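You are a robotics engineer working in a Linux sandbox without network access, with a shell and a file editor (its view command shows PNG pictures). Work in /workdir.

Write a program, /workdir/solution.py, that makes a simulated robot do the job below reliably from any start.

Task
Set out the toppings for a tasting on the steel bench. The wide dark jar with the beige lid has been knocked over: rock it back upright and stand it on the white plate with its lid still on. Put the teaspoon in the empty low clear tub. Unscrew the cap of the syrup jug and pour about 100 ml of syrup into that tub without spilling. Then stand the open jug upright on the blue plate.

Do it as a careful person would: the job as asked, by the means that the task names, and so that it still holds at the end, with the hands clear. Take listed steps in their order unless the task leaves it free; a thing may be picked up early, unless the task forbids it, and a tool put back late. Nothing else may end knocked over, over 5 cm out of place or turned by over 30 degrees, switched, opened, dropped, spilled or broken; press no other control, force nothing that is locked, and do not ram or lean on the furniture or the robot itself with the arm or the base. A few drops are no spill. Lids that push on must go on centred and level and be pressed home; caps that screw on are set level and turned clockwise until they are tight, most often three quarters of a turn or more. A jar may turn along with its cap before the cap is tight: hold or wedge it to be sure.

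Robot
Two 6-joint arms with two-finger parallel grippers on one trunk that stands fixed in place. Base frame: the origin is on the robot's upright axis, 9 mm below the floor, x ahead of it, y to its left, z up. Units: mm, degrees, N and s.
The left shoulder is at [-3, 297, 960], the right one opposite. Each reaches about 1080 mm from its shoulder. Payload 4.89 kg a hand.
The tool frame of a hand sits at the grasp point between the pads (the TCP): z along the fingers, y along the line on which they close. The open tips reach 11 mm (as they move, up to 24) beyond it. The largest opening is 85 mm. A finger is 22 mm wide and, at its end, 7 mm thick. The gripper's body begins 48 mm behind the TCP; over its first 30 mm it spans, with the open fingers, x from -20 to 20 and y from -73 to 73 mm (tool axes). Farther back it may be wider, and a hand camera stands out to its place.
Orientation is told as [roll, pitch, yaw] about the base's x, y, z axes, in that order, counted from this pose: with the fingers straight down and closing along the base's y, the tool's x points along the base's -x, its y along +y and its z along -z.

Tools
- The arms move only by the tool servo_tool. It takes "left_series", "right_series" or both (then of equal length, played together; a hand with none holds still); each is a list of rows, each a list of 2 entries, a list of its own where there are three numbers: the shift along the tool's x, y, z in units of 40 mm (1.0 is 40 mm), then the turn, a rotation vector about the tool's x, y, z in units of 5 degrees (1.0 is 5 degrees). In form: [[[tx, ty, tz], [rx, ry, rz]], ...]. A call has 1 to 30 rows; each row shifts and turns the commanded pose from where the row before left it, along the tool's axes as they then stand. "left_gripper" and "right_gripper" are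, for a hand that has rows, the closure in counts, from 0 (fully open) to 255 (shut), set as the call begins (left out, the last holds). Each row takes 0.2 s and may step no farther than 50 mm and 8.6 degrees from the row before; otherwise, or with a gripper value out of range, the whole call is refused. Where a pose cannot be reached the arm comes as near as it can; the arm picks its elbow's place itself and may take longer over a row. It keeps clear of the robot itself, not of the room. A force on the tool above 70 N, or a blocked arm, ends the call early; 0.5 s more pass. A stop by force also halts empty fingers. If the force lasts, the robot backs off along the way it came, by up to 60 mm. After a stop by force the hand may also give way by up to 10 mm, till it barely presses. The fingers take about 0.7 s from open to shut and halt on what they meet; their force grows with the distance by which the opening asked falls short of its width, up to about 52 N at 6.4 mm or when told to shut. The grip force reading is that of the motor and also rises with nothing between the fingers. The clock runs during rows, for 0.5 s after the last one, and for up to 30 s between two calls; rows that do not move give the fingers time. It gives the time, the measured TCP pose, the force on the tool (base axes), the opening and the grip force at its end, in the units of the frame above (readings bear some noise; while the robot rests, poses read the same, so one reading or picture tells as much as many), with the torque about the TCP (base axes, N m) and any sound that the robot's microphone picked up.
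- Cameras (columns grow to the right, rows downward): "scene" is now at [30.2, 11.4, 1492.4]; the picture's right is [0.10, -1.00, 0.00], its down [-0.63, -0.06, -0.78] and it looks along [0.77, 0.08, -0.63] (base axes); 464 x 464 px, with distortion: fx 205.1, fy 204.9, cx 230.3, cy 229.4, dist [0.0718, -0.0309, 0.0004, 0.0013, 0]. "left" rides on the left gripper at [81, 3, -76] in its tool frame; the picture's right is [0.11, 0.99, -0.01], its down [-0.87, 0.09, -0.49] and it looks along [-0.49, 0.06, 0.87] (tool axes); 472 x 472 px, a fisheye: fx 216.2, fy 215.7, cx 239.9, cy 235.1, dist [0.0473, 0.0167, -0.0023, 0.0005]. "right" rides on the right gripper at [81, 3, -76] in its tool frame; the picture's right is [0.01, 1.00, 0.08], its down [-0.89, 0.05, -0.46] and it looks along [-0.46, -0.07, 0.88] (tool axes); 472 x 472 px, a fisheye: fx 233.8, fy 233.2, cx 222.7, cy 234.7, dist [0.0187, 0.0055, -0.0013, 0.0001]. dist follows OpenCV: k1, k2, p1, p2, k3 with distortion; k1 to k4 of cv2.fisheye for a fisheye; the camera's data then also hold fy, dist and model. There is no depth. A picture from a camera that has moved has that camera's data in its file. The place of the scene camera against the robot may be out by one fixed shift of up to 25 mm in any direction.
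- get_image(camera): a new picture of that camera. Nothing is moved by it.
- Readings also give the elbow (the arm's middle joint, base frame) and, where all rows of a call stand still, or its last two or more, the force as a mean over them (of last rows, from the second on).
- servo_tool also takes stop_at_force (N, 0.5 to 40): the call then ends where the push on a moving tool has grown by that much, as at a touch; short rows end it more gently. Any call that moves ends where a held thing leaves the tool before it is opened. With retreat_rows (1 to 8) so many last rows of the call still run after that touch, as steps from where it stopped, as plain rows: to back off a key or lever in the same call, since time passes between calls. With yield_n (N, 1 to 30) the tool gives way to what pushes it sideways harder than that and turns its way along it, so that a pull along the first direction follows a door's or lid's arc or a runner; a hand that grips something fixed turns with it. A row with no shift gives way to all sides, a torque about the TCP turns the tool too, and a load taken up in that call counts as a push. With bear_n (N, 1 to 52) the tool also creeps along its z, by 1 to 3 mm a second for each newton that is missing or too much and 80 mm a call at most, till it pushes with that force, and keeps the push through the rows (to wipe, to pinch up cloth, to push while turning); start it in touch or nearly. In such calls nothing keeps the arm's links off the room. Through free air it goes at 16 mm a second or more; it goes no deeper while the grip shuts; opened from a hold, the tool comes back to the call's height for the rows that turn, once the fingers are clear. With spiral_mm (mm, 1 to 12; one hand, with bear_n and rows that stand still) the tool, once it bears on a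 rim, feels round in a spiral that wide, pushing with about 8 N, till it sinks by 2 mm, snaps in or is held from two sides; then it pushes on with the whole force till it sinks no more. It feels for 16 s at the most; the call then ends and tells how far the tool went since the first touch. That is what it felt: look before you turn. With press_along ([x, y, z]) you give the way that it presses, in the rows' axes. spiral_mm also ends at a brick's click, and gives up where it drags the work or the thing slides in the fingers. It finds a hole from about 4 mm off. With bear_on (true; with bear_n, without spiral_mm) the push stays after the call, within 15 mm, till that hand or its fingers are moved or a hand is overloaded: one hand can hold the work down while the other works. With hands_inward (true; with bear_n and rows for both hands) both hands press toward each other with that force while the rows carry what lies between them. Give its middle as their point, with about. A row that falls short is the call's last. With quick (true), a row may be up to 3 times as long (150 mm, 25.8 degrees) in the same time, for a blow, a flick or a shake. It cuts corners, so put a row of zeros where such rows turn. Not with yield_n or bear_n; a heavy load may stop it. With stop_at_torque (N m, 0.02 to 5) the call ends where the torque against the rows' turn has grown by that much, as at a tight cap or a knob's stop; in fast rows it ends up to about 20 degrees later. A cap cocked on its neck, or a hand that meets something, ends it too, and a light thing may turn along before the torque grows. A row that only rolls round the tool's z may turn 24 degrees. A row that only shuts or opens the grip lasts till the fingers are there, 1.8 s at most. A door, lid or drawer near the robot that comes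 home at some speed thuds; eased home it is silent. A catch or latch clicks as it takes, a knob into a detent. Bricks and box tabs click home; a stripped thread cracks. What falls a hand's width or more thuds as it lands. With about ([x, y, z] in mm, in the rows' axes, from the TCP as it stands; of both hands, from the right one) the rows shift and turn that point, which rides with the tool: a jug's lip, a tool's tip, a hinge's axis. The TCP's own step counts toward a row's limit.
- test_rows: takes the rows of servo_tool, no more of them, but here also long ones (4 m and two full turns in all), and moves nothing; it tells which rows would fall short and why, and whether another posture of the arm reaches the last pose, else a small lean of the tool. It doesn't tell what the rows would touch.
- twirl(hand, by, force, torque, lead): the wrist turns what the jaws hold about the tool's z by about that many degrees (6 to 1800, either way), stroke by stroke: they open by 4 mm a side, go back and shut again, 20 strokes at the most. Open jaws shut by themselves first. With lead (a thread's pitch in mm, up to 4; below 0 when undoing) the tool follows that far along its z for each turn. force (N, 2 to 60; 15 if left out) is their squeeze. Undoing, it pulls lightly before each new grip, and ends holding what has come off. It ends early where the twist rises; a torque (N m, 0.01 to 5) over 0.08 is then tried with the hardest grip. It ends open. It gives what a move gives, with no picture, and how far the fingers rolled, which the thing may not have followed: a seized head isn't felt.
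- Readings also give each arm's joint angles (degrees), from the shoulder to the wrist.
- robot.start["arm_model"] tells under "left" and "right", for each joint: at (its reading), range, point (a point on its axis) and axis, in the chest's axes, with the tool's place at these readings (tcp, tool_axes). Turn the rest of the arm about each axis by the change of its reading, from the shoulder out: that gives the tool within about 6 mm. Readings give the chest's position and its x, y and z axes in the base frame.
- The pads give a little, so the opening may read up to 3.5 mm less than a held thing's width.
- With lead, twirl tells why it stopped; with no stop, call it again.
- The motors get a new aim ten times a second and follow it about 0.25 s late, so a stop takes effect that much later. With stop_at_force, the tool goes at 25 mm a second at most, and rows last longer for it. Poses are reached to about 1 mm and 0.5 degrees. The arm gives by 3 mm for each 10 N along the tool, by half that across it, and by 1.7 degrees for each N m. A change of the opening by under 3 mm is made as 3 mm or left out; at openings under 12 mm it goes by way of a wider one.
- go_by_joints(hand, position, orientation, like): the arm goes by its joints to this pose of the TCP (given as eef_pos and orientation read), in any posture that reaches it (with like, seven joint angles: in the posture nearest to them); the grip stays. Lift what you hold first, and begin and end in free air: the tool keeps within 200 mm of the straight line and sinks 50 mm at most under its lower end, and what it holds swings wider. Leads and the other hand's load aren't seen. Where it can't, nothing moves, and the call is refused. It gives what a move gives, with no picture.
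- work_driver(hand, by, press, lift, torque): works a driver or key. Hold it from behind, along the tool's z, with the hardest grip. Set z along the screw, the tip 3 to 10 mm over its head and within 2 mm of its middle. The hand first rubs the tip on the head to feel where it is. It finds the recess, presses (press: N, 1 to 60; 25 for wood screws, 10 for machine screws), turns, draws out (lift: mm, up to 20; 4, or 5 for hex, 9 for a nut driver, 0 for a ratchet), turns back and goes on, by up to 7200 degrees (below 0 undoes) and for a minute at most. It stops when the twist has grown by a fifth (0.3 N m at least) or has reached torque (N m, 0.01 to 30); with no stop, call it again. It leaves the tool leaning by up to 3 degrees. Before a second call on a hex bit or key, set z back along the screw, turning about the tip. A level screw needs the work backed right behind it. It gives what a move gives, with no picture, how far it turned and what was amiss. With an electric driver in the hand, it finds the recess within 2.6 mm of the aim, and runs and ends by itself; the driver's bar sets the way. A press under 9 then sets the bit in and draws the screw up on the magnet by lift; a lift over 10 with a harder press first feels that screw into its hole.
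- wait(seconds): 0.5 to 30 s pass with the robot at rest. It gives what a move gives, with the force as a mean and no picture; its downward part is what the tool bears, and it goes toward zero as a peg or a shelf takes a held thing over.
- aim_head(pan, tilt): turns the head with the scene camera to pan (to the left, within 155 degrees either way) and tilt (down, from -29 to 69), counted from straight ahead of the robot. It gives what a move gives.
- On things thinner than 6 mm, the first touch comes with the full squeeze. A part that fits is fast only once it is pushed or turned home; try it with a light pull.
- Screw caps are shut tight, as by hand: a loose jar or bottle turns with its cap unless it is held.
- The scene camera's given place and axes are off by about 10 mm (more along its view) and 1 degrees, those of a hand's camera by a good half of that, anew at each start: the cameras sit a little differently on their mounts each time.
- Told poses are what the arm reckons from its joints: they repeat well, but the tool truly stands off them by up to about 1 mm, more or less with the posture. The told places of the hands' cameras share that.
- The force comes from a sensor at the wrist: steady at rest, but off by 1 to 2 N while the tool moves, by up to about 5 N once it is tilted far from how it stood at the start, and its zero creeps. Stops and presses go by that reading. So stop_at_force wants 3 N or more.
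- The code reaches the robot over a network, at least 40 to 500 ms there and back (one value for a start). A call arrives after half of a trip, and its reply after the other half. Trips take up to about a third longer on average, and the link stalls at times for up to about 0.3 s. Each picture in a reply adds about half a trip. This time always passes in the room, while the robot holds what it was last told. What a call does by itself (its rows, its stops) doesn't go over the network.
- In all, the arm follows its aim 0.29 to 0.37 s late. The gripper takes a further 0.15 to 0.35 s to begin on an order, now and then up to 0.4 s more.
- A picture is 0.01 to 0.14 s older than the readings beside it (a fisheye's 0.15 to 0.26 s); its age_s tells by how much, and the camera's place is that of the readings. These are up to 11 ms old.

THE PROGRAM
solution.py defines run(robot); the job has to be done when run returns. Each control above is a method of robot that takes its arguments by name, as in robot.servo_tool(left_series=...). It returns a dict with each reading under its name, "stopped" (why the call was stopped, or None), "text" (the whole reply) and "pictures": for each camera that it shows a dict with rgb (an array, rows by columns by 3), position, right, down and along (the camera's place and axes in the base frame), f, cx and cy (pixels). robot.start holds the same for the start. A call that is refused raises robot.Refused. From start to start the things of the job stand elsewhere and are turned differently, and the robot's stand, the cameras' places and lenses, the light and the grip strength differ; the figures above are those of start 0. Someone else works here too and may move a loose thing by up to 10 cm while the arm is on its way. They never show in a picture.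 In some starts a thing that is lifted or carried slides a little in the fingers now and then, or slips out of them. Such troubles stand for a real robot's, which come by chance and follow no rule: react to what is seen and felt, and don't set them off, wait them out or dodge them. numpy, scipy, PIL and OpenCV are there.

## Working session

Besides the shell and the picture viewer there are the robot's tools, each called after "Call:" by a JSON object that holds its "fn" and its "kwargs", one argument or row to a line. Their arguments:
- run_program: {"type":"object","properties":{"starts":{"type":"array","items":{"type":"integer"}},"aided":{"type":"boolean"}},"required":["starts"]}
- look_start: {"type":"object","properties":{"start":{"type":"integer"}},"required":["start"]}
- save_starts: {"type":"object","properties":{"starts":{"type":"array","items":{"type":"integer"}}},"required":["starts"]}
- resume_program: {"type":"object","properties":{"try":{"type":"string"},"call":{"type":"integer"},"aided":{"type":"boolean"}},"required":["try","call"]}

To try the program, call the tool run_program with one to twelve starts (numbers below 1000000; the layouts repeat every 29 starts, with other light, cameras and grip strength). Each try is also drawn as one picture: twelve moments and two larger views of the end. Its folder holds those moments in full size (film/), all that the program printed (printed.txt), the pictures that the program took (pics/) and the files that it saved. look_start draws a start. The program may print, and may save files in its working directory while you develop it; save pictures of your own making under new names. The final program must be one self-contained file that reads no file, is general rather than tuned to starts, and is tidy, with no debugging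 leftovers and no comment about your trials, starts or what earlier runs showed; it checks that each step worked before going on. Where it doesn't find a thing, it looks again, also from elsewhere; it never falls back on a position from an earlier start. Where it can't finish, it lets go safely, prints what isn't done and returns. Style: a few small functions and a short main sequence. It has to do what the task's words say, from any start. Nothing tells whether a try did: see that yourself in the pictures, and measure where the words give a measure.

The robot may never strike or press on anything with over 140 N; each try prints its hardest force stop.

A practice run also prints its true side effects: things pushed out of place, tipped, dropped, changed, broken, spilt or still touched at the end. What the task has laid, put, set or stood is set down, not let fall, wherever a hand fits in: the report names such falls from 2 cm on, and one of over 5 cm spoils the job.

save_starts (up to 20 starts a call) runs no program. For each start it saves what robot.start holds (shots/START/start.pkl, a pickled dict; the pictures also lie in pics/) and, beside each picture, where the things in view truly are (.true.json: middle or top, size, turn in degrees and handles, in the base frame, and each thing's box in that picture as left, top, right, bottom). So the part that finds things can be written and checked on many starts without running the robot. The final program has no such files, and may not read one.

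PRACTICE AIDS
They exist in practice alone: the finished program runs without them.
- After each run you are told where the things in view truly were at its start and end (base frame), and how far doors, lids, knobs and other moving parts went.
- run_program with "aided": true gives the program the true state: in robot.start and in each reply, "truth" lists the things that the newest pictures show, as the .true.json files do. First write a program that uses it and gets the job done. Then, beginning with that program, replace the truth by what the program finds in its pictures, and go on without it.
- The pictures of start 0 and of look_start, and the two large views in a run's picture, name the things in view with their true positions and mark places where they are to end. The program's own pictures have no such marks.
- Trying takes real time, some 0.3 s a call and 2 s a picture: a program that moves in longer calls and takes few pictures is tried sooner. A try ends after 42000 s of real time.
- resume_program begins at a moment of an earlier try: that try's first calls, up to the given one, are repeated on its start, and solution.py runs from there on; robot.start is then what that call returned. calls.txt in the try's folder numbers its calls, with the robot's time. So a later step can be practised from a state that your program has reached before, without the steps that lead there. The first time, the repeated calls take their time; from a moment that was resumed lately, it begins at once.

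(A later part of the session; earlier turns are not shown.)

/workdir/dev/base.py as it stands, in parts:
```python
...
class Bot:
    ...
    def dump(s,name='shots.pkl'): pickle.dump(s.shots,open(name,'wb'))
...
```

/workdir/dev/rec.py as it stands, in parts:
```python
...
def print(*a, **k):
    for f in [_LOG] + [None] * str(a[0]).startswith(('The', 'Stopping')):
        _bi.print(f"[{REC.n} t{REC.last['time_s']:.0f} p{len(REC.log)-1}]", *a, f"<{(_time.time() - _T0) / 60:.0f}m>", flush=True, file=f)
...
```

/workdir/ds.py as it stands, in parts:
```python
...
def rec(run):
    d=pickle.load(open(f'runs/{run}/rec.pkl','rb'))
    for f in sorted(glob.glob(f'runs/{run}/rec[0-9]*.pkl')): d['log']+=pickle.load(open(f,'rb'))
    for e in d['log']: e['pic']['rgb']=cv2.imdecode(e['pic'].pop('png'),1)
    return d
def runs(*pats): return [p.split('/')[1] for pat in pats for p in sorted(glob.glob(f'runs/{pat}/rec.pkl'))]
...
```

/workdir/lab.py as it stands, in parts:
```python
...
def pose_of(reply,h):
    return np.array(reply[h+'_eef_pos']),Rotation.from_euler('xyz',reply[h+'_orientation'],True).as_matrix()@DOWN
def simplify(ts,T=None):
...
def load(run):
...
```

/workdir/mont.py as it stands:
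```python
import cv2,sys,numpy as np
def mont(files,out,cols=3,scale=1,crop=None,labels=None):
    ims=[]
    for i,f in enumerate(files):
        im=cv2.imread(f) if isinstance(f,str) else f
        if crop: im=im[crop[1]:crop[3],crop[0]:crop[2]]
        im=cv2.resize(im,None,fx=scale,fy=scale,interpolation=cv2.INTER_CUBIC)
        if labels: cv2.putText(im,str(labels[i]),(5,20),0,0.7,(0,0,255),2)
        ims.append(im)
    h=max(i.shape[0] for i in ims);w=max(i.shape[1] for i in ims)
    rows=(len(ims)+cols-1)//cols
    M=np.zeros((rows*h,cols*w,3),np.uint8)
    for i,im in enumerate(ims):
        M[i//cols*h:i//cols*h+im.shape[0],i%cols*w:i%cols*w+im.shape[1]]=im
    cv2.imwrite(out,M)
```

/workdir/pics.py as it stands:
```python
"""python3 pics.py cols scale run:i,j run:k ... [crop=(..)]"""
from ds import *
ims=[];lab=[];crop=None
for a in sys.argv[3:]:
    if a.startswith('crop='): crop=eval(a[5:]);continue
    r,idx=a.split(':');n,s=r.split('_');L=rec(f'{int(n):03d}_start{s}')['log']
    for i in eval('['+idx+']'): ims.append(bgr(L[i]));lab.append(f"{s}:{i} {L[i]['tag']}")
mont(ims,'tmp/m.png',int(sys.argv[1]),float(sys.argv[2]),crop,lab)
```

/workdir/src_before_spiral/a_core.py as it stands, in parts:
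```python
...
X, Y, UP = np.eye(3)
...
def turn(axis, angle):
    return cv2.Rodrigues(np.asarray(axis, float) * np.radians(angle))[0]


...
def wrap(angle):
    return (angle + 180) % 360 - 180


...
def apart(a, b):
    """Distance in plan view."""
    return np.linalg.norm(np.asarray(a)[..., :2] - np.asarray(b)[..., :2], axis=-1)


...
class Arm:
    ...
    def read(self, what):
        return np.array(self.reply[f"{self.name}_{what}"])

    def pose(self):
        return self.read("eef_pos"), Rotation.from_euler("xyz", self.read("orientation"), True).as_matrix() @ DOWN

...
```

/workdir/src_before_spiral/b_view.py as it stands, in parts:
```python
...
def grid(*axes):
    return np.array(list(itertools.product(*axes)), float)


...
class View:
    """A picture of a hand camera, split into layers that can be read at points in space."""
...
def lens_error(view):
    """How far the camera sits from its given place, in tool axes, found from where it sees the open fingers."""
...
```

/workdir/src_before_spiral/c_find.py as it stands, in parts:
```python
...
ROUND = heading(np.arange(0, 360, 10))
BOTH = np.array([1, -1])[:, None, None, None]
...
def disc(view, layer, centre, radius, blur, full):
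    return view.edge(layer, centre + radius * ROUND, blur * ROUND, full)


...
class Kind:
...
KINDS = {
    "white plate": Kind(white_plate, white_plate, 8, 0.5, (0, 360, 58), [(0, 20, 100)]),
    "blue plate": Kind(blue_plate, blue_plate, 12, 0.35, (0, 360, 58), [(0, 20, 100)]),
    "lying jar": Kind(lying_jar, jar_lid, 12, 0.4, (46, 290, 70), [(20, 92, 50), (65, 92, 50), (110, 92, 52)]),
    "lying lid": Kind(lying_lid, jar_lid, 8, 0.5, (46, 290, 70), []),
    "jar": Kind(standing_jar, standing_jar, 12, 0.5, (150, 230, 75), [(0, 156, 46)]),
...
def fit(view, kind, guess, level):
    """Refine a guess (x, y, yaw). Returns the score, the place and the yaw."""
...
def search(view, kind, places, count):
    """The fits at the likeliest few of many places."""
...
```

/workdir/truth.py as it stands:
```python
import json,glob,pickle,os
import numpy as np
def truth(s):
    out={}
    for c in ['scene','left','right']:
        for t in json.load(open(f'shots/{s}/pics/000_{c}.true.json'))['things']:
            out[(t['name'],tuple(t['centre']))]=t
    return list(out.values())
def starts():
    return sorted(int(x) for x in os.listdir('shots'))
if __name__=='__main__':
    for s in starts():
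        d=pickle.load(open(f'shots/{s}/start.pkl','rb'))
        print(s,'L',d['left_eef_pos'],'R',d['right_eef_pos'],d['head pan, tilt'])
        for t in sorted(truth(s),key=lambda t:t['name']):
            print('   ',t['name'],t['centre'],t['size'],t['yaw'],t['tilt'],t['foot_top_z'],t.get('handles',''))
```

```bash
cd /workdir && cat src/b_view.py; grep -n "jar\|white" runs/052_start210/log.txt | cut -c1-130 | head -24; cat runs/0[456]*/log.txt | grep "white plate [0-9]" | grep -v target | awk '{for(i=1;i<=NF;i++) if($i=="plate"){print $(i+1)}}' | sort -n | tr '\n' ' ' | cut -c1-600
```

```text
# ---------------------------------------------------------------- pictures

def grid(*axes):
    return np.array(list(itertools.product(*axes)), float)


def climb(score, start, steps, halvings=3):
    """Pattern search for the maximum of a score that takes many candidates at once."""
    best, steps = np.array(start, float), np.array(steps, float)
    pattern = grid(*[(0, -1, 1)] * len(best))
    for _ in range(40):
        values = score(best + pattern * steps)
        best += pattern[values.argmax()] * steps
        if values.argmax() == 0:
            if halvings == 0:
                break
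            steps, halvings = steps / 2, halvings - 1
    return best, values.max()


class View:
    """A picture of a hand camera, split into layers that can be read at points in space."""

    def __init__(self, picture, pose, lens_error):
        self.picture, self.pose = picture, pose
        self.eye = picture["position"] + pose[1] @ lens_error
        self.axes = np.array([picture["right"], picture["down"], picture["along"]])
        r, g, b = cv2.split(np.log(cv2.GaussianBlur(picture["rgb"].astype(np.float32), (0, 0), 0.7) + 8))
        self.grey = (r + g + b) / 3
        steel = (self.grey > 4.3) & (self.grey < 5.5) & (np.hypot(r - g, g - b) < 0.3)
        self.red, self.yellow, self.blue = (tint - np.median(tint[steel]) for tint in (r - g, g - b, b - r))
        self.beige = np.exp(-((self.yellow - 0.42) / 0.25) ** 2 - ((self.red - 0.13) / 0.2) ** 2) * (self.grey > 3.7)
        self.lines = cv2.morphologyEx(self.grey, cv2.MORPH_TOPHAT, np.ones((7, 7)))
        bend = abs(self.grey - cv2.GaussianBlur(self.grey, (0, 0), 1.5))
        self.grain = np.log(cv2.GaussianBlur(bend, (0, 0), 1) + 0.004)
        self.grain -= np.median(self.grain[steel])
        self.bare = np.float32((self.grain < 0.7) & (np.hypot(self.red, self.yellow) < 0.3) & (self.grey > 3.7))

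    def pixels(self, points):
        c = self.picture
        x, y, z = np.tensordot(self.axes, points - self.eye, (1, -1)).astype(np.float32)
        off_axis = np.hypot(x, y) + 1e-6
        angle = np.arctan2(off_axis, z)
        scale = angle * np.polyval(np.float32([*c["dist"][::-1], 1]), np.minimum(angle, 1.5) ** 2) / off_axis
        return np.float32(x * scale * c["f"] + c["cx"]), np.float32(y * scale * c["fy"] + c["cy"])

    def read(self, layer, points):
        """The layer's values where the points appear; NaN outside the picture."""
        columns, rows = self.pixels(points.reshape(-1, *points.shape[-2:]))
        return cv2.remap(layer, columns, rows, cv2.INTER_LINEAR, borderValue=np.nan).reshape(points.shape[:-1])

    def contrast(self, layer, inside, outside, full):
        """From -1 to 1: how far the layer is higher at the inside points than at their outside partners."""
        return np.nan_to_num(np.tanh((self.read(layer, inside) - self.read(layer, outside)) / full)).mean(-1)

    def edge(self, layer, points, outward, full):
        """The contrast across an outline, taken close to it and a little farther off."""
        return np.mean([self.contrast(layer, points - step, points + step, full) for step in (outward, 2 * outward)], 0)


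def pad_edges():
    """Pairs of points, light side and dark side, along the edges of the open finger pads in the tool frame."""
    edges = [((11, 43.7, -24), (11, 43.7, 6), Y), ((11, 48.8, -24), (11, 48.8, -1), -Y),
             ((11, 45, -26.3), (11, 48, -26.3), UP), ((-7, 42.5, 11), (7, 42.5, 11), UP),
             ((-11, 42.5, -22), (-11, 42.5, 8), -Y)]
    pairs = np.concatenate([[np.linspace(a, b, 8) + side * light for side in (1, -1)] for a, b, light in edges], 1)
    return np.concatenate([pairs, pairs * [1, -1, 1]], 1)


def lens_error(view):
    """How far the camera sits from its given place, in tool axes, found from where it sees the open fingers."""
    place, axes = view.pose

    def score(shifts):
        light, dark = place + (pad_edges()[:, None] - shifts[:, None]) @ axes.T
        return view.contrast(view.grey, light, dark, 1)

    shifts = grid(np.arange(-15, 16, 1.5), np.arange(-15, 16, 1), np.arange(-27, 28, 1.5))
    return climb(score, shifts[score(shifts).argmax()], [1, 1, 1])[0]
3:[23 t48 p6] see lying jar 1.35 [645.6 174.  853.5] -1 err [ 6.6 -2.2 10.5] 0 tilt 89 <2m>
4:[26 t55 p7] WEAK white plate 0.48 [1117.3 -218.4  853.5] 0 err [186.3 -66.4  -0.5]  tilt 0 <2m>
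5:[30 t68 p8] WEAK white plate 0.38 [1182.7  681.5  853.5] 0 err [469.7 494.5  -0.5]  tilt 0 <2m>
6:[33 t73 p9] WEAK white plate 0.20 [1085.6  652.   853.5] 0 err [372.6 465.   -0.5]  tilt 0 <2m>
7:[36 t80 p10] WEAK white plate 0.49 [ 887.9 -111.4  853.5] 0 err [-43.1  40.6  -0.5]  tilt 0 <2m>
8:[42 t88 p12] WEAK white plate 1.00 [714.6 187.  853.5] 0 err [ 1.6 -0.  -0.5]  tilt 0 <3m>
9:[61 t125 p18] WEAK white plate 0.49 [1023.9 -664.   853.5] 0 err [  92.9 -512.    -0.5]  tilt 0 <4m>
10:[64 t133 p19] WEAK white plate 0.48 [683.   23.4 853.5] 0 err [ -30.  -163.6   -0.5]  tilt 0 <4m>
11:[67 t138 p20] WEAK white plate 0.39 [ 911.1 -343.3  853.5] 0 err [ -19.9 -191.3   -0.5]  tilt 0 <4m>
12:[88 t184 p26] WEAK white plate 0.22 [1074.   619.   853.5] 0 err [361.  432.   -0.5]  tilt 0 <5m>
13:[91 t187 p27] WEAK white plate 0.36 [1177.1  676.6  853.5] 0 err [464.1 489.6  -0.5]  tilt 0 <5m>
14:[94 t194 p28] WEAK white plate 0.40 [1222.6  290.4  853.5] 0 err [509.6 103.4  -0.5]  tilt 0 <6m>
20:[109 t237 p31] ===== stand_jar <7m>
21:[112 t243 p32] see white plate 1.08 [715.6 185.4 854.8] 0 err [ 2.6 -1.6  0.8]  tilt 0 <7m>
22:[115 t247 p33] see lying jar 1.34 [644.9 173.4 854.8] 360 err [ 5.9 -2.8 11.8] 1 tilt 89 <7m>
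23:[115 t247 p33] approach lying jar left pitch 50 <7m>
24:[119 t260 p34] DEV hover lying jar 0.52 [ 2.9 -3.3  0. ] <7m>
26:[131 t289 p35] see white plate 1.37 [717.6 182.1 854.8] 0 err [3.6 0.1 0.8]  tilt 0 <8m>
27:[134 t293 p36] see jar 1.53 [745.3 177.2 860.8] 0 err [ 1.3  0.2 -0.2]  tilt 0 <8m>
28:[134 t293 p36] approach jar left pitch 90 <8m>
29:[137 t297 p37] DEV hover jar 0.77 [-0.3 -0.6  0. ] <9m>
31:[145 t310 p38] DEV target white plate 0.29 [124.9   2.4   0. ] <9m>
32:[153 t324 p39] see white plate 1.27 [714.  181.7 854.8] 0 err [-0.  -0.3  0.8]  tilt 0 <9m>
33:[156 t328 p40] see jar 1.61 [716.7 182.1 860.8] 0 err [ 0.7  0.1 -0.2]  tilt 0 <9m>
0.20 0.21 0.22 0.23 0.25 0.26 0.29 0.29 0.29 0.36 0.37 0.37 0.38 0.38 0.39 0.40 0.40 0.40 0.41 0.42 0.42 0.43 0.43 0.44 0.45 0.46 0.47 0.48 0.48 0.49 0.49 0.50 0.57 0.63 0.64 0.66 0.66 0.68 0.69 0.69 0.70 0.70 0.71 0.72 0.72 0.72 0.73 0.73 0.74 0.74 0.75 0.75 0.76 0.77 0.77 0.77 0.77 0.77 0.78 0.78 0.80 0.81 0.83 0.83 0.84 0.86 0.86 0.86 0.87 0.87 0.88 0.89 0.89 0.89 0.91 0.99 1.00 1.02 1.05 1.08 1.10 1.13 1.14 1.15 1.15 1.15 1.16 1.18 1.19 1.19 1.20 1.21 1.22 1.22 1.23 1.24 1.25 1.25 1.26 1.27 1.27 1.27 1.27 1.28 1.29 1.30 1.30 1.31 1.31 1.31 1.32 1.34 1.34 1.34 1.34 1.35 1.35 1.36 1.36 1.37 
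```

Call:
{"fn": "save_starts", "kwargs": {
  "starts": [65,94,152,268,297,326,355,384,413,442,471,500,529,558]
}}

```text
shots/65: start.pkl, pics/000_scene.true.json, pics/000_right.true.json, pics/000_left.true.json
start 94: the simulator could not run this start; take another
start 152: the simulator could not run this start; take another
start 268: the simulator could not run this start; take another
shots/297: start.pkl, pics/000_scene.true.json, pics/000_right.true.json, pics/000_left.true.json
start 326: the simulator could not run this start; take another
start 355: the simulator could not run this start; take another
start 384: the simulator could not run this start; take another
start 413: the simulator could not run this start; take another
shots/442: start.pkl, pics/000_scene.true.json, pics/000_right.true.json, pics/000_left.true.json
start 471: the simulator could not run this start; take another
shots/500: start.pkl, pics/000_scene.true.json, pics/000_right.true.json, pics/000_left.true.json
start 529: the simulator could not run this start; take another
start 558: the simulator could not run this start; take another
```

```bash
cd /workdir && cat > tmp/l7.py <<'E'
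import truth as TR,os
for s in [7,36,65, 94, 123,152,181, 268, 297, 326, 355, 384, 413, 442, 471, 500, 529, 558]:
    if os.path.exists(f'shots/{s}/start.pkl'):
        print(s,[(t['name'][-9:],t['centre'],t['tilt'],t['yaw']) for t in TR.truth(s) if 'jar' in t['name'] or ('plate' in t['name'] and t['centre'][1]>0)])
E
cp tmp/l7.py l7.py; python3 l7.py; grep -h "white plate [0-9]" runs/0[3456]*/log.txt | grep WEAK | awk '{for(i=1;i<=NF;i++) if($i=="plate" && $(i+1)>0.55){print}}' | cut -c1-110 | grep -v "tilt 14"
```

```text
65 [('pread jar', [849.0, 204.0, 901.0], 90, 100.0), ('ide plate', [649.0, 200.0, 864.0], 0, 142.0)]
297 [('pread jar', [675.0, 167.0, 907.0], 90, 96.0), ('ide plate', [676.0, 167.0, 864.0], 0, 144.0), ('jar lid', [605.0, 160.0, 907.0], 89, 96.0)]
442 [('pread jar', [747.0, 156.0, 909.0], 87, 87.0), ('ide plate', [686.0, 193.0, 876.0], 14, 148.0), ('jar lid', [678.0, 151.0, 913.0], 87, 87.0)]
500 [('pread jar', [722.0, 174.0, 909.0], 92, 107.0), ('ide plate', [714.0, 186.0, 864.0], 0, 157.0), ('jar lid', [655.0, 155.0, 906.0], 92, 107.0)]
[87 t178 p18] WEAK white plate 0.66 [844.1 297.5 846.2] 0 err [ 21.1 -12.5  22.2]  tilt 15 <6m>
[90 t182 p19] WEAK white plate 0.86 [838.1 305.5 846.2] 0 err [15.1 -4.5 22.2]  tilt 15 <6m>
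[93 t186 p20] WEAK white plate 0.77 [841.5 307.5 846.2] 0 err [18.5 -2.5 22.2]  tilt 15 <6m>
[108 t208 p23] WEAK white plate 0.75 [840.1 307.2 846.2] 0 err [17.1 -2.8 22.2]  tilt 15 <6m>
[111 t214 p24] WEAK white plate 0.69 [847.4 298.2 846.2] 0 err [ 24.4 -11.8  22.2]  tilt 15 <7m>
[114 t218 p25] WEAK white plate 0.84 [836.1 307.2 846.2] 0 err [13.1 -2.8 22.2]  tilt 15 <7m>
[129 t237 p28] WEAK white plate 0.81 [836.8 305.6 846.2] 0 err [13.8 -4.4 22.2]  tilt 15 <7m>
[132 t241 p29] WEAK white plate 0.72 [839.8 307.9 846.2] 0 err [16.8 -2.1 22.2]  tilt 15 <7m>
[135 t246 p30] WEAK white plate 0.72 [848.5 297.2 846.2] 0 err [ 25.5 -12.8  22.2]  tilt 15 <8m>
[150 t267 p33] WEAK white plate 0.68 [846.5 296.6 846.2] 0 err [ 22.5 -13.4  22.2]  tilt 15 <8m>
[153 t271 p34] WEAK white plate 0.87 [836.4 305.6 846.2] 0 err [12.4 -4.4 22.2]  tilt 15 <8m>
[156 t275 p35] WEAK white plate 0.80 [839.8 309.6 846.2] 0 err [15.8 -0.4 22.2]  tilt 15 <8m>
[171 t296 p38] WEAK white plate 0.77 [840.1 310.6 846.2] 0 err [16.1  0.6 22.2]  tilt 15 <9m>
[174 t302 p39] WEAK white plate 0.70 [848.1 298.  846.2] 0 err [ 24.1 -12.   22.2]  tilt 15 <9m>
[177 t306 p40] WEAK white plate 0.88 [836.4 305.7 846.2] 0 err [12.4 -4.3 22.2]  tilt 15 <9m>
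[223 t368 p50] WEAK white plate 0.71 [834.8 291.7 846.2] 0 err [ 14.8 -19.3  18.2]  tilt 15 <11m>
[226 t372 p51] WEAK white plate 0.86 [830.8 309.1 846.2] 0 err [10.8 -1.9 18.2]  tilt 15 <11m>
[229 t376 p52] WEAK white plate 0.73 [830.8 308.1 846.2] 0 err [10.8 -2.9 18.2]  tilt 15 <11m>
[110 t256 p21] WEAK white plate 0.99 [678.8 450.1 842. ] 0 err [ 7.8 -1.9 19. ]  tilt 12 <9m>
[113 t263 p22] WEAK white plate 0.63 [682.8 439.5 842. ] 0 err [ 11.8 -12.5  19. ]  tilt 12 <9m>
[116 t268 p23] WEAK white plate 0.91 [678.1 453.5 842. ] 0 err [ 7.1  1.5 19. ]  tilt 12 <9m>
[42 t88 p12] WEAK white plate 1.00 [714.6 187.  853.5] 0 err [ 1.6 -0.  -0.5]  tilt 0 <3m>
[189 t347 p54] WEAK white plate 0.66 [ 723.7 -653.8  854.4] 0 err [-207.3 -501.8    0.4]  tilt 0 <10m>
```

```bash
cd /workdir && rm l7.py; cat ds.py | head -30; cat > tmp/lid.py <<'E'
exec(open('lab.py').read())
import re
np.set_printoptions(precision=2,suppress=True,linewidth=200)
for run in ['060_start239','052_start210']+[os.path.basename(r) for r in sorted(glob.glob('runs/060*')+glob.glob('runs/052*'))]:
    if not os.path.exists(f'runs/{run}/rec.pkl') or run=='052_start207': continue
    d=rec(run);le={h:lens_error(View(d['start']['pictures'][h],pose_of(d['start'],h),np.zeros(3))) for h in('left','right')}
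    L=open(f'runs/{run}/log.txt').read()
    for m in re.finditer(r'see lying jar \S+ \[(.*?)\] (\S+) .*\n.*approach lying jar.*\n\[\d+ t\d+ p(\d+)\] DEV hover',L):
        at=np.array(m[1].split(),float);yaw=float(m[2]);e=d['log'][int(m[3])];v=View(e['pic'],pose_of(e['reply'],e['cam']),le[e['cam']])
        F=[fit(v,KINDS['lying lid'],[*at[:2],yaw],at[2]+h) for h in range(-8,29,4)]
        k=np.argmax([f[0] for f in F]);t=[np.array(t['centre'])-46*UP for t in e['truth'] if t['name']=='jar lid']
        R=turn(UP,-yaw)
        print(run,np.array([f[0] for f in F]),'h',k*4-8,'dyaw',round(wrap(F[k][2]-yaw)),*(['err old',(R@(F[2][1]-t[0])).round(1),'new',(R@(F[k][1]-t[0])).round(1)] if t else []),flush=True)
E
timeout 570 python3 tmp/lid.py
```

```text
import pickle,glob,cv2,numpy as np,sys,time
from mont import mont
np.set_printoptions(precision=2,suppress=True,linewidth=170)
def rec(run):
    d=pickle.load(open(f'runs/{run}/rec.pkl','rb'))
    for f in sorted(glob.glob(f'runs/{run}/rec[0-9]*.pkl')): d['log']+=pickle.load(open(f,'rb'))
    for e in d['log']: e['pic']['rgb']=cv2.imdecode(e['pic'].pop('png'),1)
    return d
def runs(*pats): return [p.split('/')[1] for pat in pats for p in sorted(glob.glob(f'runs/{pat}/rec.pkl'))]
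def bgr(e): return np.ascontiguousarray(e['pic']['rgb'][...,::-1])
if __name__=='__main__':
    ims=[];lab=[]
    for r in runs(sys.argv[1]):
        L=rec(r)['log']
        sel=sys.argv[2]
        idx=[i for i,e in enumerate(L) if e['tag']==sel] if sel.replace(' ','').replace('_','').isalpha() else eval(sel)
        for i in idx: ims.append(bgr(L[i]));lab.append(f"{r[9:]}:{i} {L[i]['tag']}")
    mont(ims,'tmp/m.png',int(sys.argv[3]),float(sys.argv[4]),eval(sys.argv[5]) if len(sys.argv)>5 else None,lab)
060_start239 [0.35 0.39 0.44 0.52 0.77 0.67 0.41 0.38 0.38 0.27] h 8 dyaw -1 err old [ 10.5   6.5 -10.6] new [ 3.  -0.2 -2.6]
052_start210 [0.44 0.47 0.52 0.64 0.84 0.58 0.47 0.36 0.37 0.36] h 8 dyaw -1 err old [ 8.8 -4.9 -8.2] new [ 2.3 -0.6 -0.2]
052_start203 [0.47 0.66 0.84 0.5  0.43 0.38 0.31 0.34 0.26 0.1 ] h 0 dyaw -2 err old [-0.5  0.2  1.4] new [-0.5  0.2  1.4]
052_start203 [0.43 0.6  0.81 0.53 0.38 0.36 0.33 0.24 0.2  0.11] h 0 dyaw 5 err old [0.1 0.4 0.4] new [0.1 0.4 0.4]
052_start204 [0.49 0.68 0.86 0.49 0.42 0.38 0.35 0.32 0.22 0.12] h 0 dyaw -2 err old [-0.4 -0.1  0.2] new [-0.4 -0.1  0.2]
052_start208 [0.46 0.65 0.73 0.43 0.39 0.28 0.32 0.27 0.22 0.2 ] h 0 dyaw -3 err old [-0.6 -0.2  1.2] new [-0.6 -0.2  1.2]
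052_start209 [0.5  0.57 0.82 0.64 0.46 0.38 0.37 0.33 0.31 0.3 ] h 0 dyaw 2 err old [ 1.5  0.8 -1.3] new [ 1.5  0.8 -1.3]
052_start210 [0.44 0.47 0.52 0.64 0.84 0.58 0.47 0.36 0.37 0.36] h 8 dyaw -1 err old [ 8.8 -4.9 -8.2] new [ 2.3 -0.6 -0.2]
052_start212 [0.5  0.6  0.82 0.58 0.41 0.43 0.23 0.31 0.32 0.27] h 0 dyaw -3 err old [1.8 1.5 0.3] new [1.8 1.5 0.3]
052_start213 [0.51 0.64 0.82 0.52 0.39 0.38 0.34 0.3  0.29 0.29] h 0 dyaw -3 err old [ 0.5 -0.5  0.6] new [ 0.5 -0.5  0.6]
052_start221 [0.55 0.74 0.86 0.57 0.41 0.38 0.26 0.29 0.36 0.09] h 0 dyaw 0 err old [0.2 0.  0.1] new [0.2 0.  0.1]
052_start222 [0.45 0.61 0.78 0.63 0.4  0.4  0.35 0.31 0.3  0.28] h 0 dyaw -3 err old [ 2.1 -0.1 -0.2] new [ 2.1 -0.1 -0.2]
060_start207 [0.45 0.52 0.83 0.61 0.45 0.34 0.38 0.3  0.09 0.12] h 0 dyaw 0 err old [ 1.7 -0.8 -0.4] new [ 1.7 -0.8 -0.4]
060_start239 [0.35 0.39 0.44 0.52 0.77 0.67 0.41 0.38 0.38 0.27] h 8 dyaw -1 err old [ 10.5   6.5 -10.6] new [ 3.  -0.2 -2.6]
060_start241 [0.55 0.68 0.82 0.5  0.43 0.29 0.35 0.32 0.32 0.29] h 0 dyaw -2 err old [ 0.7 -1.1  0.5] new [ 0.7 -1.1  0.5]
060_start243 [0.5  0.67 0.77 0.51 0.39 0.34 0.27 0.28 0.33 0.29] h 0 dyaw 2 err old [-0.3 -1.2  0.8] new [-0.3 -1.2  0.8]
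060_start246 [0.51 0.65 0.83 0.55 0.39 0.37 0.33 0.2  0.32 0.24] h 0 dyaw -3 err old [0.  0.5 1.1] new [0.  0.5 1.1]
060_start247 [0.52 0.72 0.74 0.42 0.35 0.3  0.31 0.27 0.27 0.27] h 0 dyaw -5 err old [-0.6  0.4  1.4] new [-0.6  0.4  1.4]
060_start248 [0.42 0.62 0.8  0.53 0.39 0.36 0.3  0.32 0.12 0.23] h 0 dyaw -1 err old [2.2 0.8 0.9] new [2.2 0.8 0.9]
060_start254 [0.49 0.57 0.75 0.58 0.39 0.36 0.32 0.15 0.22 0.24] h 0 dyaw -2 err old [ 1.5 -0.9 -0.8] new [ 1.5 -0.9 -0.8]
060_start255 [0.5  0.62 0.82 0.62 0.4  0.42 0.32 0.34 0.31 0.29] h 0 dyaw -3 err old [-0.  -0.4  0. ] new [-0.  -0.4  0. ]
060_start256 [0.52 0.69 0.83 0.54 0.45 0.38 0.36 0.33 0.31 0.3 ] h 0 dyaw -2 err old [ 0.7  1.4 -0.4] new [ 0.7  1.4 -0.4]
```

```bash
cd /workdir && cat > tmp/a256.py <<'E'
exec(open('lab.py').read())
d=rec('060_start256')
for i,e in list(enumerate(d['log']))[28:38]:
    print(i,e['call'],e['tag'],[(t['name'][-9:],t['centre'],t['tilt'],t['yaw']) for t in e['truth'] if 'spoon' in t['name'] or 'tub' in t['name'] or 'syrup' in t['name']])
for n,r in d['calls']:
    if 147<=n<=156: print(n,r['time_s'],r['right_eef_pos'],r['right_orientation'],r['right_force'],r['right_opening'],r['stopped'])
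E
python3 tmp/a256.py; grep -H "DEV target tub" runs/04[78]*/log.txt runs/05*/log.txt runs/06*/log.txt | sed 's/runs.//;s/.log.txt//' | awk -F: '{ if ($1!=p) printf "\n%s ", $1; p=$1; sub(/.*target tub /,"",$2); sub(/<.*/,"",$2); printf "%s", $2}'; python3 pics.py 2 1.6 60_256:33,43
```

```text
28 131 tub [('syrup jug', [542.0, -640.0, 958.0], 0, -124.0), ('rtion tub', [381.0, -664.0, 886.0], 0, 147.0), ('teaspoon', [159.0, -861.0, 863.0], 13, -14.0)]
29 134 put_spoon [('syrup jug', [542.0, -640.0, 958.0], 0, -124.0), ('rtion tub', [381.0, -664.0, 886.0], 0, 147.0), ('teaspoon', [159.0, -861.0, 863.0], 13, -14.0)]
30 137 spoon [('syrup jug', [542.0, -640.0, 958.0], 0, -124.0), ('rtion tub', [381.0, -664.0, 886.0], 0, 147.0), ('teaspoon', [159.0, -861.0, 863.0], 13, -14.0)]
31 140 spoon [('syrup jug', [542.0, -640.0, 958.0], 0, -124.0), ('rtion tub', [381.0, -664.0, 886.0], 0, 147.0), ('teaspoon', [159.0, -861.0, 863.0], 13, -14.0)]
32 143 hover spoon [('syrup jug', [542.0, -640.0, 958.0], 0, -124.0), ('rtion tub', [381.0, -664.0, 886.0], 0, 147.0), ('teaspoon', [159.0, -861.0, 863.0], 13, -14.0)]
33 151 target tub [('syrup jug', [542.0, -640.0, 958.0], 0, -124.0), ('rtion tub', [416.0, -641.0, 886.0], 0, 138.0), ('teaspoon', [367.0, -643.0, 960.0], 97, -76.0)]
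34 159 tub [('syrup jug', [542.0, -640.0, 958.0], 0, -124.0), ('rtion tub', [442.0, -637.0, 886.0], 0, 135.0), ('teaspoon', [357.0, -633.0, 863.0], 5, -73.0)]
35 162 tub [('syrup jug', [542.0, -640.0, 958.0], 0, -124.0), ('rtion tub', [442.0, -637.0, 886.0], 0, 135.0), ('teaspoon', [357.0, -633.0, 863.0], 5, -73.0)]
36 165 put_spoon [('syrup jug', [542.0, -640.0, 958.0], 0, -124.0), ('rtion tub', [442.0, -637.0, 886.0], 0, 135.0), ('teaspoon', [357.0, -633.0, 863.0], 5, -73.0)]
37 168 spoon [('syrup jug', [542.0, -640.0, 958.0], 0, -124.0), ('rtion tub', [442.0, -637.0, 886.0], 0, 135.0), ('teaspoon', [357.0, -633.0, 863.0], 5, -73.0)]
147 248.2 [147.7, -858.6, 879.9] [0.1, 0.0, -13.4] [0.2, -0.9, 1.7] 7.1 None
148 251.2 [147.9, -858.5, 954.2] [0.1, -0.1, -13.4] [0.5, -1.3, -0.3] 3.2 None
149 255.5 [373.6, -648.5, 985.4] [0.0, 42.1, -58.3] [-0.1, 0.8, 1.4] 3.2 None
150 256.4 [373.7, -648.5, 985.2] [0.0, 42.1, -58.3] [-0.3, 1.2, 1.5] 3.2 None
152 259.3 [373.8, -648.9, 938.9] [-0.1, 42.1, -58.3] [-0.9, 3.5, 12.9] 3.2 None
153 261.4 [373.1, -648.8, 930.6] [0.1, 42.0, -58.3] [-0.5, 2.5, 2.4] 3.2 stopped in row 6 (right hand): the force on the tool changed by as much as was asked; the commanded pose now lies on the row's line, as far along as the tool got
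154 262.8 [373.1, -648.9, 930.6] [0.1, 42.1, -58.3] [0.5, 1.9, 1.5] 26.0 None
155 264.7 [374.0, -648.9, 1000.3] [0.1, 42.0, -58.3] [0.4, 1.6, 1.7] 26.0 None
156 266.6 [374.0, -648.8, 1000.4] [0.1, 42.1, -58.2] [0.5, 1.4, 1.7] 85.2 None

047_start146 0.57 [-1.5 -0.8  0. ] 0.59 [-2.5  3.2  0. ] 
047_start148 0.33 [-2.5  2.9  0. ] 0.76 [0.4 0.  0. ] 
047_start149 0.34 [ 0.8 -2.2  0. ] 0.65 [ 1.1 -0.8  0. ] 
047_start150 0.26 [-0.4  0.4  0. ] 0.53 [0.  1.9 0. ] 
047_start151 0.82 [ 1.4 -0.8  0. ] 0.73 [-1.1  1.2  0. ] 
047_start153 0.36 [-65.8 -46.2   0. ] 0.26 [-62.8 -83.5   0. ] 0.55 [-0.8  4.8  0. ] 
047_start156 0.21 [4.4 4.5 0. ] 0.68 [2.2 3.2 0. ] 
047_start157 0.42 [ 1.1 -1.1  0. ] 0.58 [-0.3  0.8  0. ] 
047_start158 0.32 [-0.6  1.   0. ] 0.65 [1.1 0.  0. ] 
047_start160 0.25 [-68.7  14.9   0. ] 0.53 [-0.3  0.   0. ] 
047_start161 0.57 [1.8 2.6 0. ] 0.36 [1.9 0.8 0. ] 
047_start162 0.26 [-122.2  106.9    0. ] 0.58 [-1.1  0.   0. ] 
048_start153 0.24 [-72.9 -35.9   0. ] 0.54 [-0.8  2.3  0. ] 
048_start176 0.49 [ 17.8 -58.5   0. ] 0.4 [-3.   0.8  0. ] 0.76 [-1.5  0.4  0. ] 
048_start181 0.36 [-3.2 -0.8  0. ] 0.7 [-3.6 -2.1  0. ] 
048_start182 0.26 [-0.7 -3.9  0. ] 0.6 [-1.1  1.1  0. ] 
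048_start188 0.7 [ 2.2 -1.1  0. ] 0.61 [-1.1  1.9  0. ] 
048_start194 0.72 [-1.1  0.4  0. ] 0.79 [-2.9  1.8  0. ] 
048_start196 0.63 [ 1.  -1.2  0. ] 
048_start197 0.52 [0.8 0.8 0. ] 0.53 [-1.8  0.   0. ] 
048_start198 0.23 [ -51.3 -121.5    0. ] 0.71 [-1.5  2.5  0. ] 
048_start199 0.88 [ 1.8 -0.2  0. ] 0.24 [ 2.  -0.1  0. ] 
048_start202 0.34 [-38.5  37.2   0. ] 0.34 [-40.2  36.8   0. ] 0.75 [-4.8  0.4  0. ] 
052_start203 0.35 [-4.4 -4.8  0. ] 0.58 [-5.1 -0.4  0. ] 
052_start204 0.63 [-2.3  1.   0. ] 0.5 [1.9 1.1 0. ] 
052_start207 0.3 [ 3.6 -5.2  0. ] 
052_start208 0.38 [-3.3 -1.1  0. ] 0.64 [-4.   1.9  0. ] 
052_start209 0.22 [3.3 2.2 0. ] 0.73 [2.5 0.7 0. ] 
052_start210 0.41 [-1.1  0.8  0. ] 0.66 [-1.1  3.4  0. ] 
052_start212 0.72 [1.  0.8 0. ] 0.44 [-0.4  3.2  0. ] 
052_start213 0.3 [-0.8 -1.1  0. ] 0.58 [-1.5  1.2  0. ] 
052_start221 0.16 [28.7 -8.4  0. ] 0.66 [5.2 3.7 0. ] 
052_start222 0.19 [23.6 30.6  0. ] 0.46 [0.  3.6 0. ] 
060_start207 0.33 [ 5.1 -2.1  0. ] 0.56 [ 4.8 -2.2  0. ] 
060_start241 0.7 [1.7 0.8 0. ] 0.61 [1.5 3.  0. ] 
060_start243 0.22 [-16.8  40.4   0. ] 0.6 [-0.4  3.2  0. ] 
060_start246 0.84 [ 2.5 -0.3  0. ] 0.66 [ 0.  -2.2  0. ] 
060_start247 0.28 [1.5 1.1 0. ] 0.66 [1.1 3.2 0. ] 
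060_start248 0.36 [-0.8  1.9  0. ] 0.58 [-0.8  1.1  0. ] 
060_start254 0.57 [4.8 2.5 0. ] 0.7 [ 2.9 -2.9  0. ] 
060_start255 0.33 [1.1 0.3 0. ] 0.63 [-1.1  0.   0. ] 
060_start256 0.14 [ 70.9 -54.6   0. ] 0.47 [-1.4  1.   0. ] 0.79 [ 1.9 -2.9  0. ] 
060_start257 0.83 [1.9 0.4 0. ] 0.31 [ 2.6 -0.1  0. ] 
```

View /workdir/tmp/m.png

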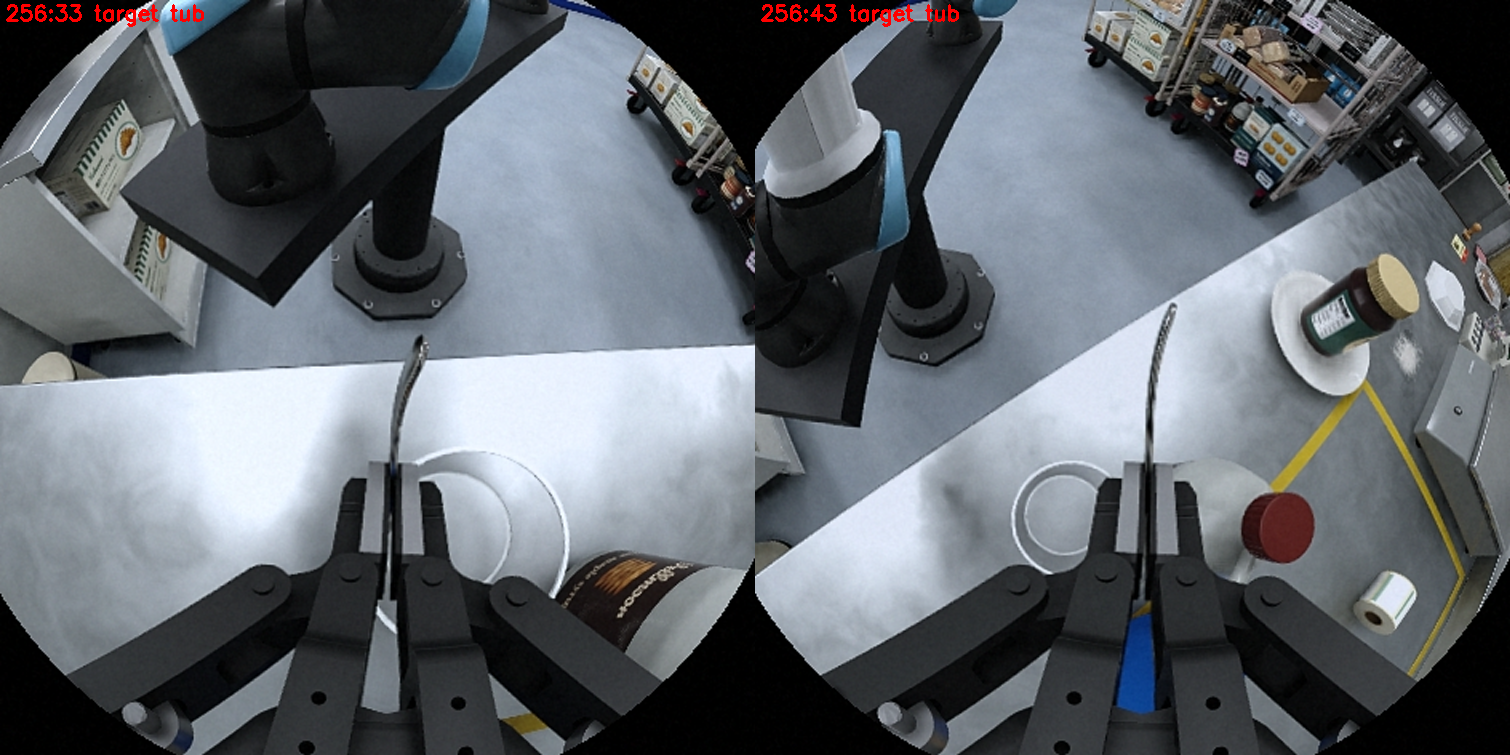

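```bash
cd /workdir && cat > tmp/gather.py <<'E'
exec(open('lab.py').read())
import re
out=[]
for run in runs('046*','047*','048*','052*','060*'):
    d=pickle.load(open(f'runs/{run}/rec.pkl','rb'))
    if run!='052_start207':
        for f in sorted(glob.glob(f'runs/{run}/rec[0-9]*.pkl')): d['log']+=pickle.load(open(f,'rb'))
    le={}
    calls=dict(d.get('calls',[]));F=[]
    for i,e in enumerate(d['log']):
        if e['tag'].startswith('target'):
            h=e['cam']
            if h not in le: le[h]=lens_error(View(d['start']['pictures'][h],pose_of(d['start'],h),np.zeros(3)))
            out.append((run,i,e,le[h]))
            a,b=calls.get(e['call']-1),calls.get(e['call']+1)
            if a and b: F.append((e['tag'][7:10],round(b[h+'_force'][2]-a[h+'_force'][2])))
    print(run[4:],*['%s %d'%f for f in F],end=' | ')
pickle.dump(out,open('tmp/targets.pkl','wb'))
E
timeout 570 python3 tmp/gather.py
```

```text
start0 tub 0 | start1 tub 2 tub 0 | start105 tub 0 | start2 tub 0 | start3 tub 1 | start4 tub 1 | start5 tub 0 | start57 tub 0 | start6 tub 1 | start8 tub 0 | start86 tub 0 | start9 tub 0 | start146 whi 0 tub 0 tub -2 blu 0 | start148 whi 1 tub -1 tub -14 blu 0 | start149 whi 1 tub 0 tub -3 blu 0 | start150 whi 0 tub 1 tub -7 blu 0 | start151 whi 0 tub 1 tub -2 blu 0 | start153 whi 0 tub 0 tub 0 tub 1 blu 0 | start156 whi 1 tub 0 tub -5 blu 0 | start157 whi 0 tub 1 tub -11 blu 0 | start158 whi 1 tub 0 tub -4 blu 0 | start160 whi 0 tub 0 tub -6 blu 1 | start161 whi 0 tub 0 tub 2 blu 0 | start162 whi 1 tub 0 tub -7 blu 0 | start153 whi 0 tub 0 tub -3 blu 1 | start176 whi 1 tub 1 tub 0 tub 0 blu 0 | start181 whi 0 tub 0 tub 0 blu 0 | start182 whi 1 tub 1 tub -9 blu 0 | start188 whi 0 tub 0 tub -5 blu 0 | start194 whi 0 tub 0 tub 0 blu 0 | start196 whi 1 tub 0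 | start197 whi 0 tub 1 tub -5 blu 0 | start198 whi 0 tub 0 tub 3 blu -1 | start199 whi 1 tub 0 tub -5 blu 0 | start202 whi 0 tub 0 tub 1 tub -1 blu 1 | start203 whi 0 tub 0 tub -3 blu 0 | start204 whi -1 tub 0 tub -2 blu 1 | start207 whi 0 tub 1 | start208 whi 1 tub 0 tub -4 blu 1 | start209 whi 0 tub 1 tub -4 blu 0 | start210 whi 0 tub 0 tub -2 blu 0 | start212 whi 0 tub 0 tub -5 blu 0 | start213 whi -1 tub 0 tub -5 blu 0 | start221 whi 1 tub 0 tub -7 blu 1 | start222 whi 0 tub -1 tub -2 blu 0 | start207 whi 0 tub 1 tub -22 blu 0 | start239 | start241 whi 1 tub 0 tub -3 blu 1 | start243 whi 0 tub 1 tub -2 blu 0 | start246 whi 0 tub 1 tub -4 blu 1 | start247 whi 0 tub 0 tub -9 blu 1 | start248 whi 0 tub 0 tub -3 blu 1 | start254 whi 0 tub 1 tub -6 blu 1 | start255 whi 0 tub 1 tub 1 blu 0 | start256 whi 1 tub 11 tub 1 tub -2 blu 0 | start257 whi 0 tub 0 tub 3 blu 0 | 
```

```bash
cd /workdir && cat > tmp/tubx.py <<'E'
exec(open('lab.py').read())
D=pickle.load(open('tmp/targets.pkl','rb'))
def masked(k,dark):
    def f(view):
        view.lines=cv2.morphologyEx(view.grey, cv2.MORPH_TOPHAT, np.ones((7, 7)))*(cv2.erode(view.grey,np.ones((k,k)))>dark)
    return f
def mk(full,floor):
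    def tub2(view, at, ahead, blur):
        wide = cv2.dilate(view.lines, np.ones((3, 3)))
        lines = wide if blur > 3 else (wide + view.lines) / 2
        def ring(h,r,full):
            rim=at + h * UP + r * ROUND
            rise = view.read(lines, rim) - view.read(view.lines, rim + BOTH * (blur + 4) * ROUND).max(0)
            return np.nan_to_num(np.tanh(rise / full)).mean(-1)
        return ring(59,50.25,full)+(floor*ring(1,39.7,full/2) if floor else 0)
    return Kind(tub2,tub2,6,.6,(30,300,58),[])
V=[(masked(1,0),mk(.15,0)),(masked(13,4.4),mk(.15,0)),(masked(13,4.4),mk(.08,0)),(masked(13,4.4),mk(.15,.5))]
R=[]
for run,i,e,le in D:
    if e['tag']!='target tub': continue
    T=simplify(e['truth'])
    if 'tub' not in T: print(run,i,'no truth');continue
    v=View(e['pic'],pose_of(e['reply'],e['cam']),le);at=T['tub'][0];row=[]
    for pre,kind in V:
        pre(v)
        F=search(v,kind,at+[1,2,0]+grid(range(-120,121,4),range(-120,121,4),[0]),4)
        row+=[max([s for s,p,_ in F if apart(p,at)<=10],default=0),max([s for s,p,_ in F if apart(p,at)>10],default=0)]
    R.append(row)
    if row[0]<.4: print(run,i,np.array(row),flush=True)
R=np.array(R);print(len(R),np.percentile(R,[0,5,10,50,90,100],axis=0))
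E
timeout 570 python3 tmp/tubx.py
```

```text
Traceback (most recent call last):
  File "/workdir/tmp/tubx.py", line 23, in <module>
    v=View(e['pic'],pose_of(e['reply'],e['cam']),le);at=T['tub'][0];row=[]
  File "/workdir/src/b_view.py", line 30, in __init__
    r, g, b = cv2.split(np.log(cv2.GaussianBlur(picture["rgb"].astype(np.float32), (0, 0), 0.7) + 8))
                                                ~~~~~~~^^^^^^^
KeyError: 'rgb'
```

```bash
cd /workdir && sed -i "s/^    v=View(e\['pic'\]/    e['pic']['rgb']=cv2.imdecode(e['pic']['png'],1);v=View(e['pic']/" tmp/tubx.py && timeout 570 python3 tmp/tubx.py
```

```text
046_start0 25 [0.28 0.2  0.23 0.09 0.29 0.11 0.26 0.1 ]
046_start105 27 [0.   0.19 0.14 0.08 0.2  0.11 0.16 0.1 ]
046_start2 30 [0.33 0.27 0.25 0.11 0.3  0.13 0.41 0.1 ]
046_start3 25 [0.29 0.22 0.24 0.11 0.3  0.15 0.28 0.16]
046_start4 25 [0.29 0.19 0.25 0.1  0.3  0.13 0.33 0.13]
046_start5 31 [0.36 0.23 0.38 0.1  0.4  0.13 0.5  0.16]
046_start8 24 [0.21 0.23 0.15 0.09 0.19 0.12 0.31 0.1 ]
046_start86 54 [0.   0.17 0.   0.12 0.   0.14 0.   0.11]
047_start148 24 [0.33 0.19 0.26 0.11 0.3  0.13 0.3  0.14]
047_start149 29 [0.   0.33 0.29 0.12 0.35 0.16 0.4  0.14]
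047_start150 43 [0.26 0.18 0.16 0.09 0.2  0.11 0.16 0.16]
047_start153 36 [0.23 0.24 0.23 0.1  0.28 0.15 0.37 0.07]
047_start153 42 [0.   0.27 0.2  0.1  0.23 0.13 0.34 0.12]
047_start156 28 [0.19 0.22 0.19 0.08 0.24 0.09 0.19 0.12]
047_start158 24 [0.32 0.21 0.27 0.08 0.35 0.1  0.27 0.14]
047_start160 24 [0.   0.3  0.12 0.07 0.17 0.11 0.   0.13]
047_start161 46 [0.37 0.16 0.37 0.1  0.42 0.13 0.46 0.11]
047_start162 28 [0.   0.26 0.08 0.06 0.09 0.08 0.   0.1 ]
048_start153 28 [0.24 0.22 0.2  0.08 0.23 0.1  0.36 0.07]
048_start181 42 [0.36 0.17 0.29 0.1  0.33 0.12 0.32 0.11]
048_start182 32 [0.26 0.23 0.16 0.09 0.21 0.09 0.26 0.04]
048_start198 28 [0.   0.2  0.   0.03 0.   0.06 0.   0.04]
048_start199 40 [0.24 0.15 0.23 0.14 0.29 0.18 0.21 0.15]
048_start202 24 [0.   0.34 0.   0.04 0.   0.08 0.   0.06]
048_start202 30 [0.   0.34 0.04 0.05 0.   0.08 0.   0.08]
052_start203 33 [0.35 0.29 0.27 0.13 0.3  0.17 0.28 0.16]
052_start207 24 [0.31 0.23 0.26 0.09 0.29 0.08 0.32 0.15]
052_start208 25 [0.38 0.16 0.24 0.1  0.3  0.11 0.29 0.14]
052_start209 28 [0.29 0.2  0.21 0.08 0.26 0.1  0.24 0.14]
052_start210 45 [0.4  0.22 0.28 0.11 0.33 0.09 0.31 0.15]
052_start213 24 [0.31 0.23 0.18 0.1  0.22 0.1  0.18 0.12]
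052_start221 29 [0.   0.21 0.16 0.08 0.21 0.12 0.2  0.1 ]
052_start222 28 [0.   0.19 0.09 0.07 0.13 0.11 0.   0.12]
060_start207 24 [0.33 0.17 0.26 0.13 0.3  0.16 0.3  0.11]
060_start243 28 [0.17 0.22 0.15 0.1  0.19 0.13 0.18 0.11]
060_start247 24 [0.28 0.23 0.19 0.08 0.24 0.11 0.24 0.11]
060_start248 25 [0.34 0.24 0.31 0.11 0.37 0.13 0.32 0.18]
060_start255 24 [0.33 0.23 0.27 0.11 0.29 0.17 0.28 0.08]
060_start256 33 [0.33 0.21 0.18 0.07 0.23 0.1  0.27 0.1 ]
060_start257 40 [0.31 0.1  0.29 0.11 0.38 0.14 0.31 0.16]
101 [[0.   0.09 0.   0.03 0.   0.06 0.   0.04]
 [0.   0.14 0.09 0.07 0.13 0.08 0.   0.08]
 [0.   0.15 0.16 0.08 0.2  0.09 0.18 0.1 ]
 [0.53 0.19 0.47 0.11 0.54 0.13 0.62 0.13]
 [0.75 0.25 0.73 0.17 0.82 0.2  0.94 0.17]
 [0.9  0.34 0.89 0.2  0.94 0.24 1.25 0.2 ]]
```

```bash
cd /workdir && cat > tmp/platex.py <<'E'
exec(open('lab.py').read())
D=pickle.load(open('tmp/targets.pkl','rb'))
def white2(view, at, ahead, blur):
    lighter = disc(view, view.g2, at + 19 * UP, 100, blur, 0.2)
    warmer = disc(view, view.b2, at + 19 * UP, 100, blur, -0.05)
    return np.maximum(lighter, (lighter + 2 * warmer) / 3)
for name in('white plate','blue plate'):
  R=[]
  for run,i,e,le in D:
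    if e['tag']!='target '+name: continue
    e['pic']['rgb']=cv2.imdecode(e['pic']['png'],1);v=View(e['pic'],pose_of(e['reply'],e['cam']),le)
    T=simplify(e['truth']);at=min(T['plates'].values(),key=lambda p:apart(p,v.pose[0]));row=[]
    ok=cv2.erode(np.uint8((v.grey>4.3)&(np.hypot(v.red,v.yellow)<.25)),np.ones((5,5)))>0
    v.g2,v.b2=np.where(ok,v.grey,np.nan),np.where(ok,v.blue,np.nan)
    for kind in [KINDS[name]]+[Kind(white2,white2,8,.5,(0,360,58),[])]*(name[0]=='w'):
        F=search(v,kind,at+[1,2,0]+grid(range(-120,121,4),range(-120,121,4),[0]),4)
        row+=[max([s for s,p,_ in F if apart(p,at)<=14],default=0),max([s for s,p,_ in F if apart(p,at)>14],default=0)]
    R.append(row)
  R=np.array(R);print(name,len(R));print(R[np.argsort(R[:,0])][:30].T);print(np.percentile(R,[0,5,10,50,90,100],axis=0).T)
E
timeout 570 python3 tmp/platex.py
```

```text
white plate 43
[[-0.01  0.    0.09  0.25  0.27  0.3   0.3   0.31  0.32  0.33  0.33  0.33  0.36  0.38  0.38  0.38  0.39  0.4   0.4   0.41  0.42  0.42  0.43  0.45  0.47  0.47  0.47
   0.47  0.48  0.48]
 [ 0.17  0.28  0.19  0.18  0.18  0.23  0.15  0.2   0.16  0.24  0.2   0.26  0.19  0.21  0.21  0.21  0.21  0.19  0.25  0.26  0.19  0.25  0.23  0.17  0.2   0.25  0.23
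   0.21  0.24  0.22]
 [ 0.42  0.    0.33  0.33  0.36  0.4   0.41  0.41  0.48  0.41  0.4   0.29  0.43  0.45  0.5   0.46  0.47  0.46  0.48  0.46  0.43  0.47  0.45  0.24  0.57  0.45  0.54
   0.49  0.48  0.53]
 [ 0.12  0.2   0.12  0.2   0.18  0.11  0.17  0.2   0.12  0.2   0.14  0.1   0.14  0.12  0.15  0.12  0.13  0.14  0.25  0.13  0.12  0.21  0.17  0.07  0.1   0.16  0.18
   0.22  0.15  0.16]]
[[-0.01  0.11  0.28  0.42  0.54  0.57]
 [ 0.13  0.15  0.16  0.21  0.25  0.28]
 [ 0.    0.29  0.34  0.47  0.59  0.61]
 [ 0.07  0.1   0.12  0.15  0.21  0.28]]
blue plate 41
[[0.   0.   0.   0.08 0.12 0.16 0.25 0.27 0.27 0.28 0.3  0.3  0.3  0.31 0.34 0.36 0.38 0.39 0.39 0.41 0.41 0.42 0.43 0.47 0.5  0.54 0.55 0.56 0.59 0.59]
 [0.09 0.05 0.08 0.06 0.08 0.09 0.06 0.09 0.09 0.16 0.14 0.1  0.1  0.08 0.09 0.08 0.09 0.11 0.1  0.09 0.12 0.08 0.11 0.09 0.09 0.12 0.14 0.1  0.08 0.12]]
[[0.   0.   0.12 0.41 0.64 0.65]
 [0.05 0.06 0.08 0.1  0.17 0.2 ]]
```

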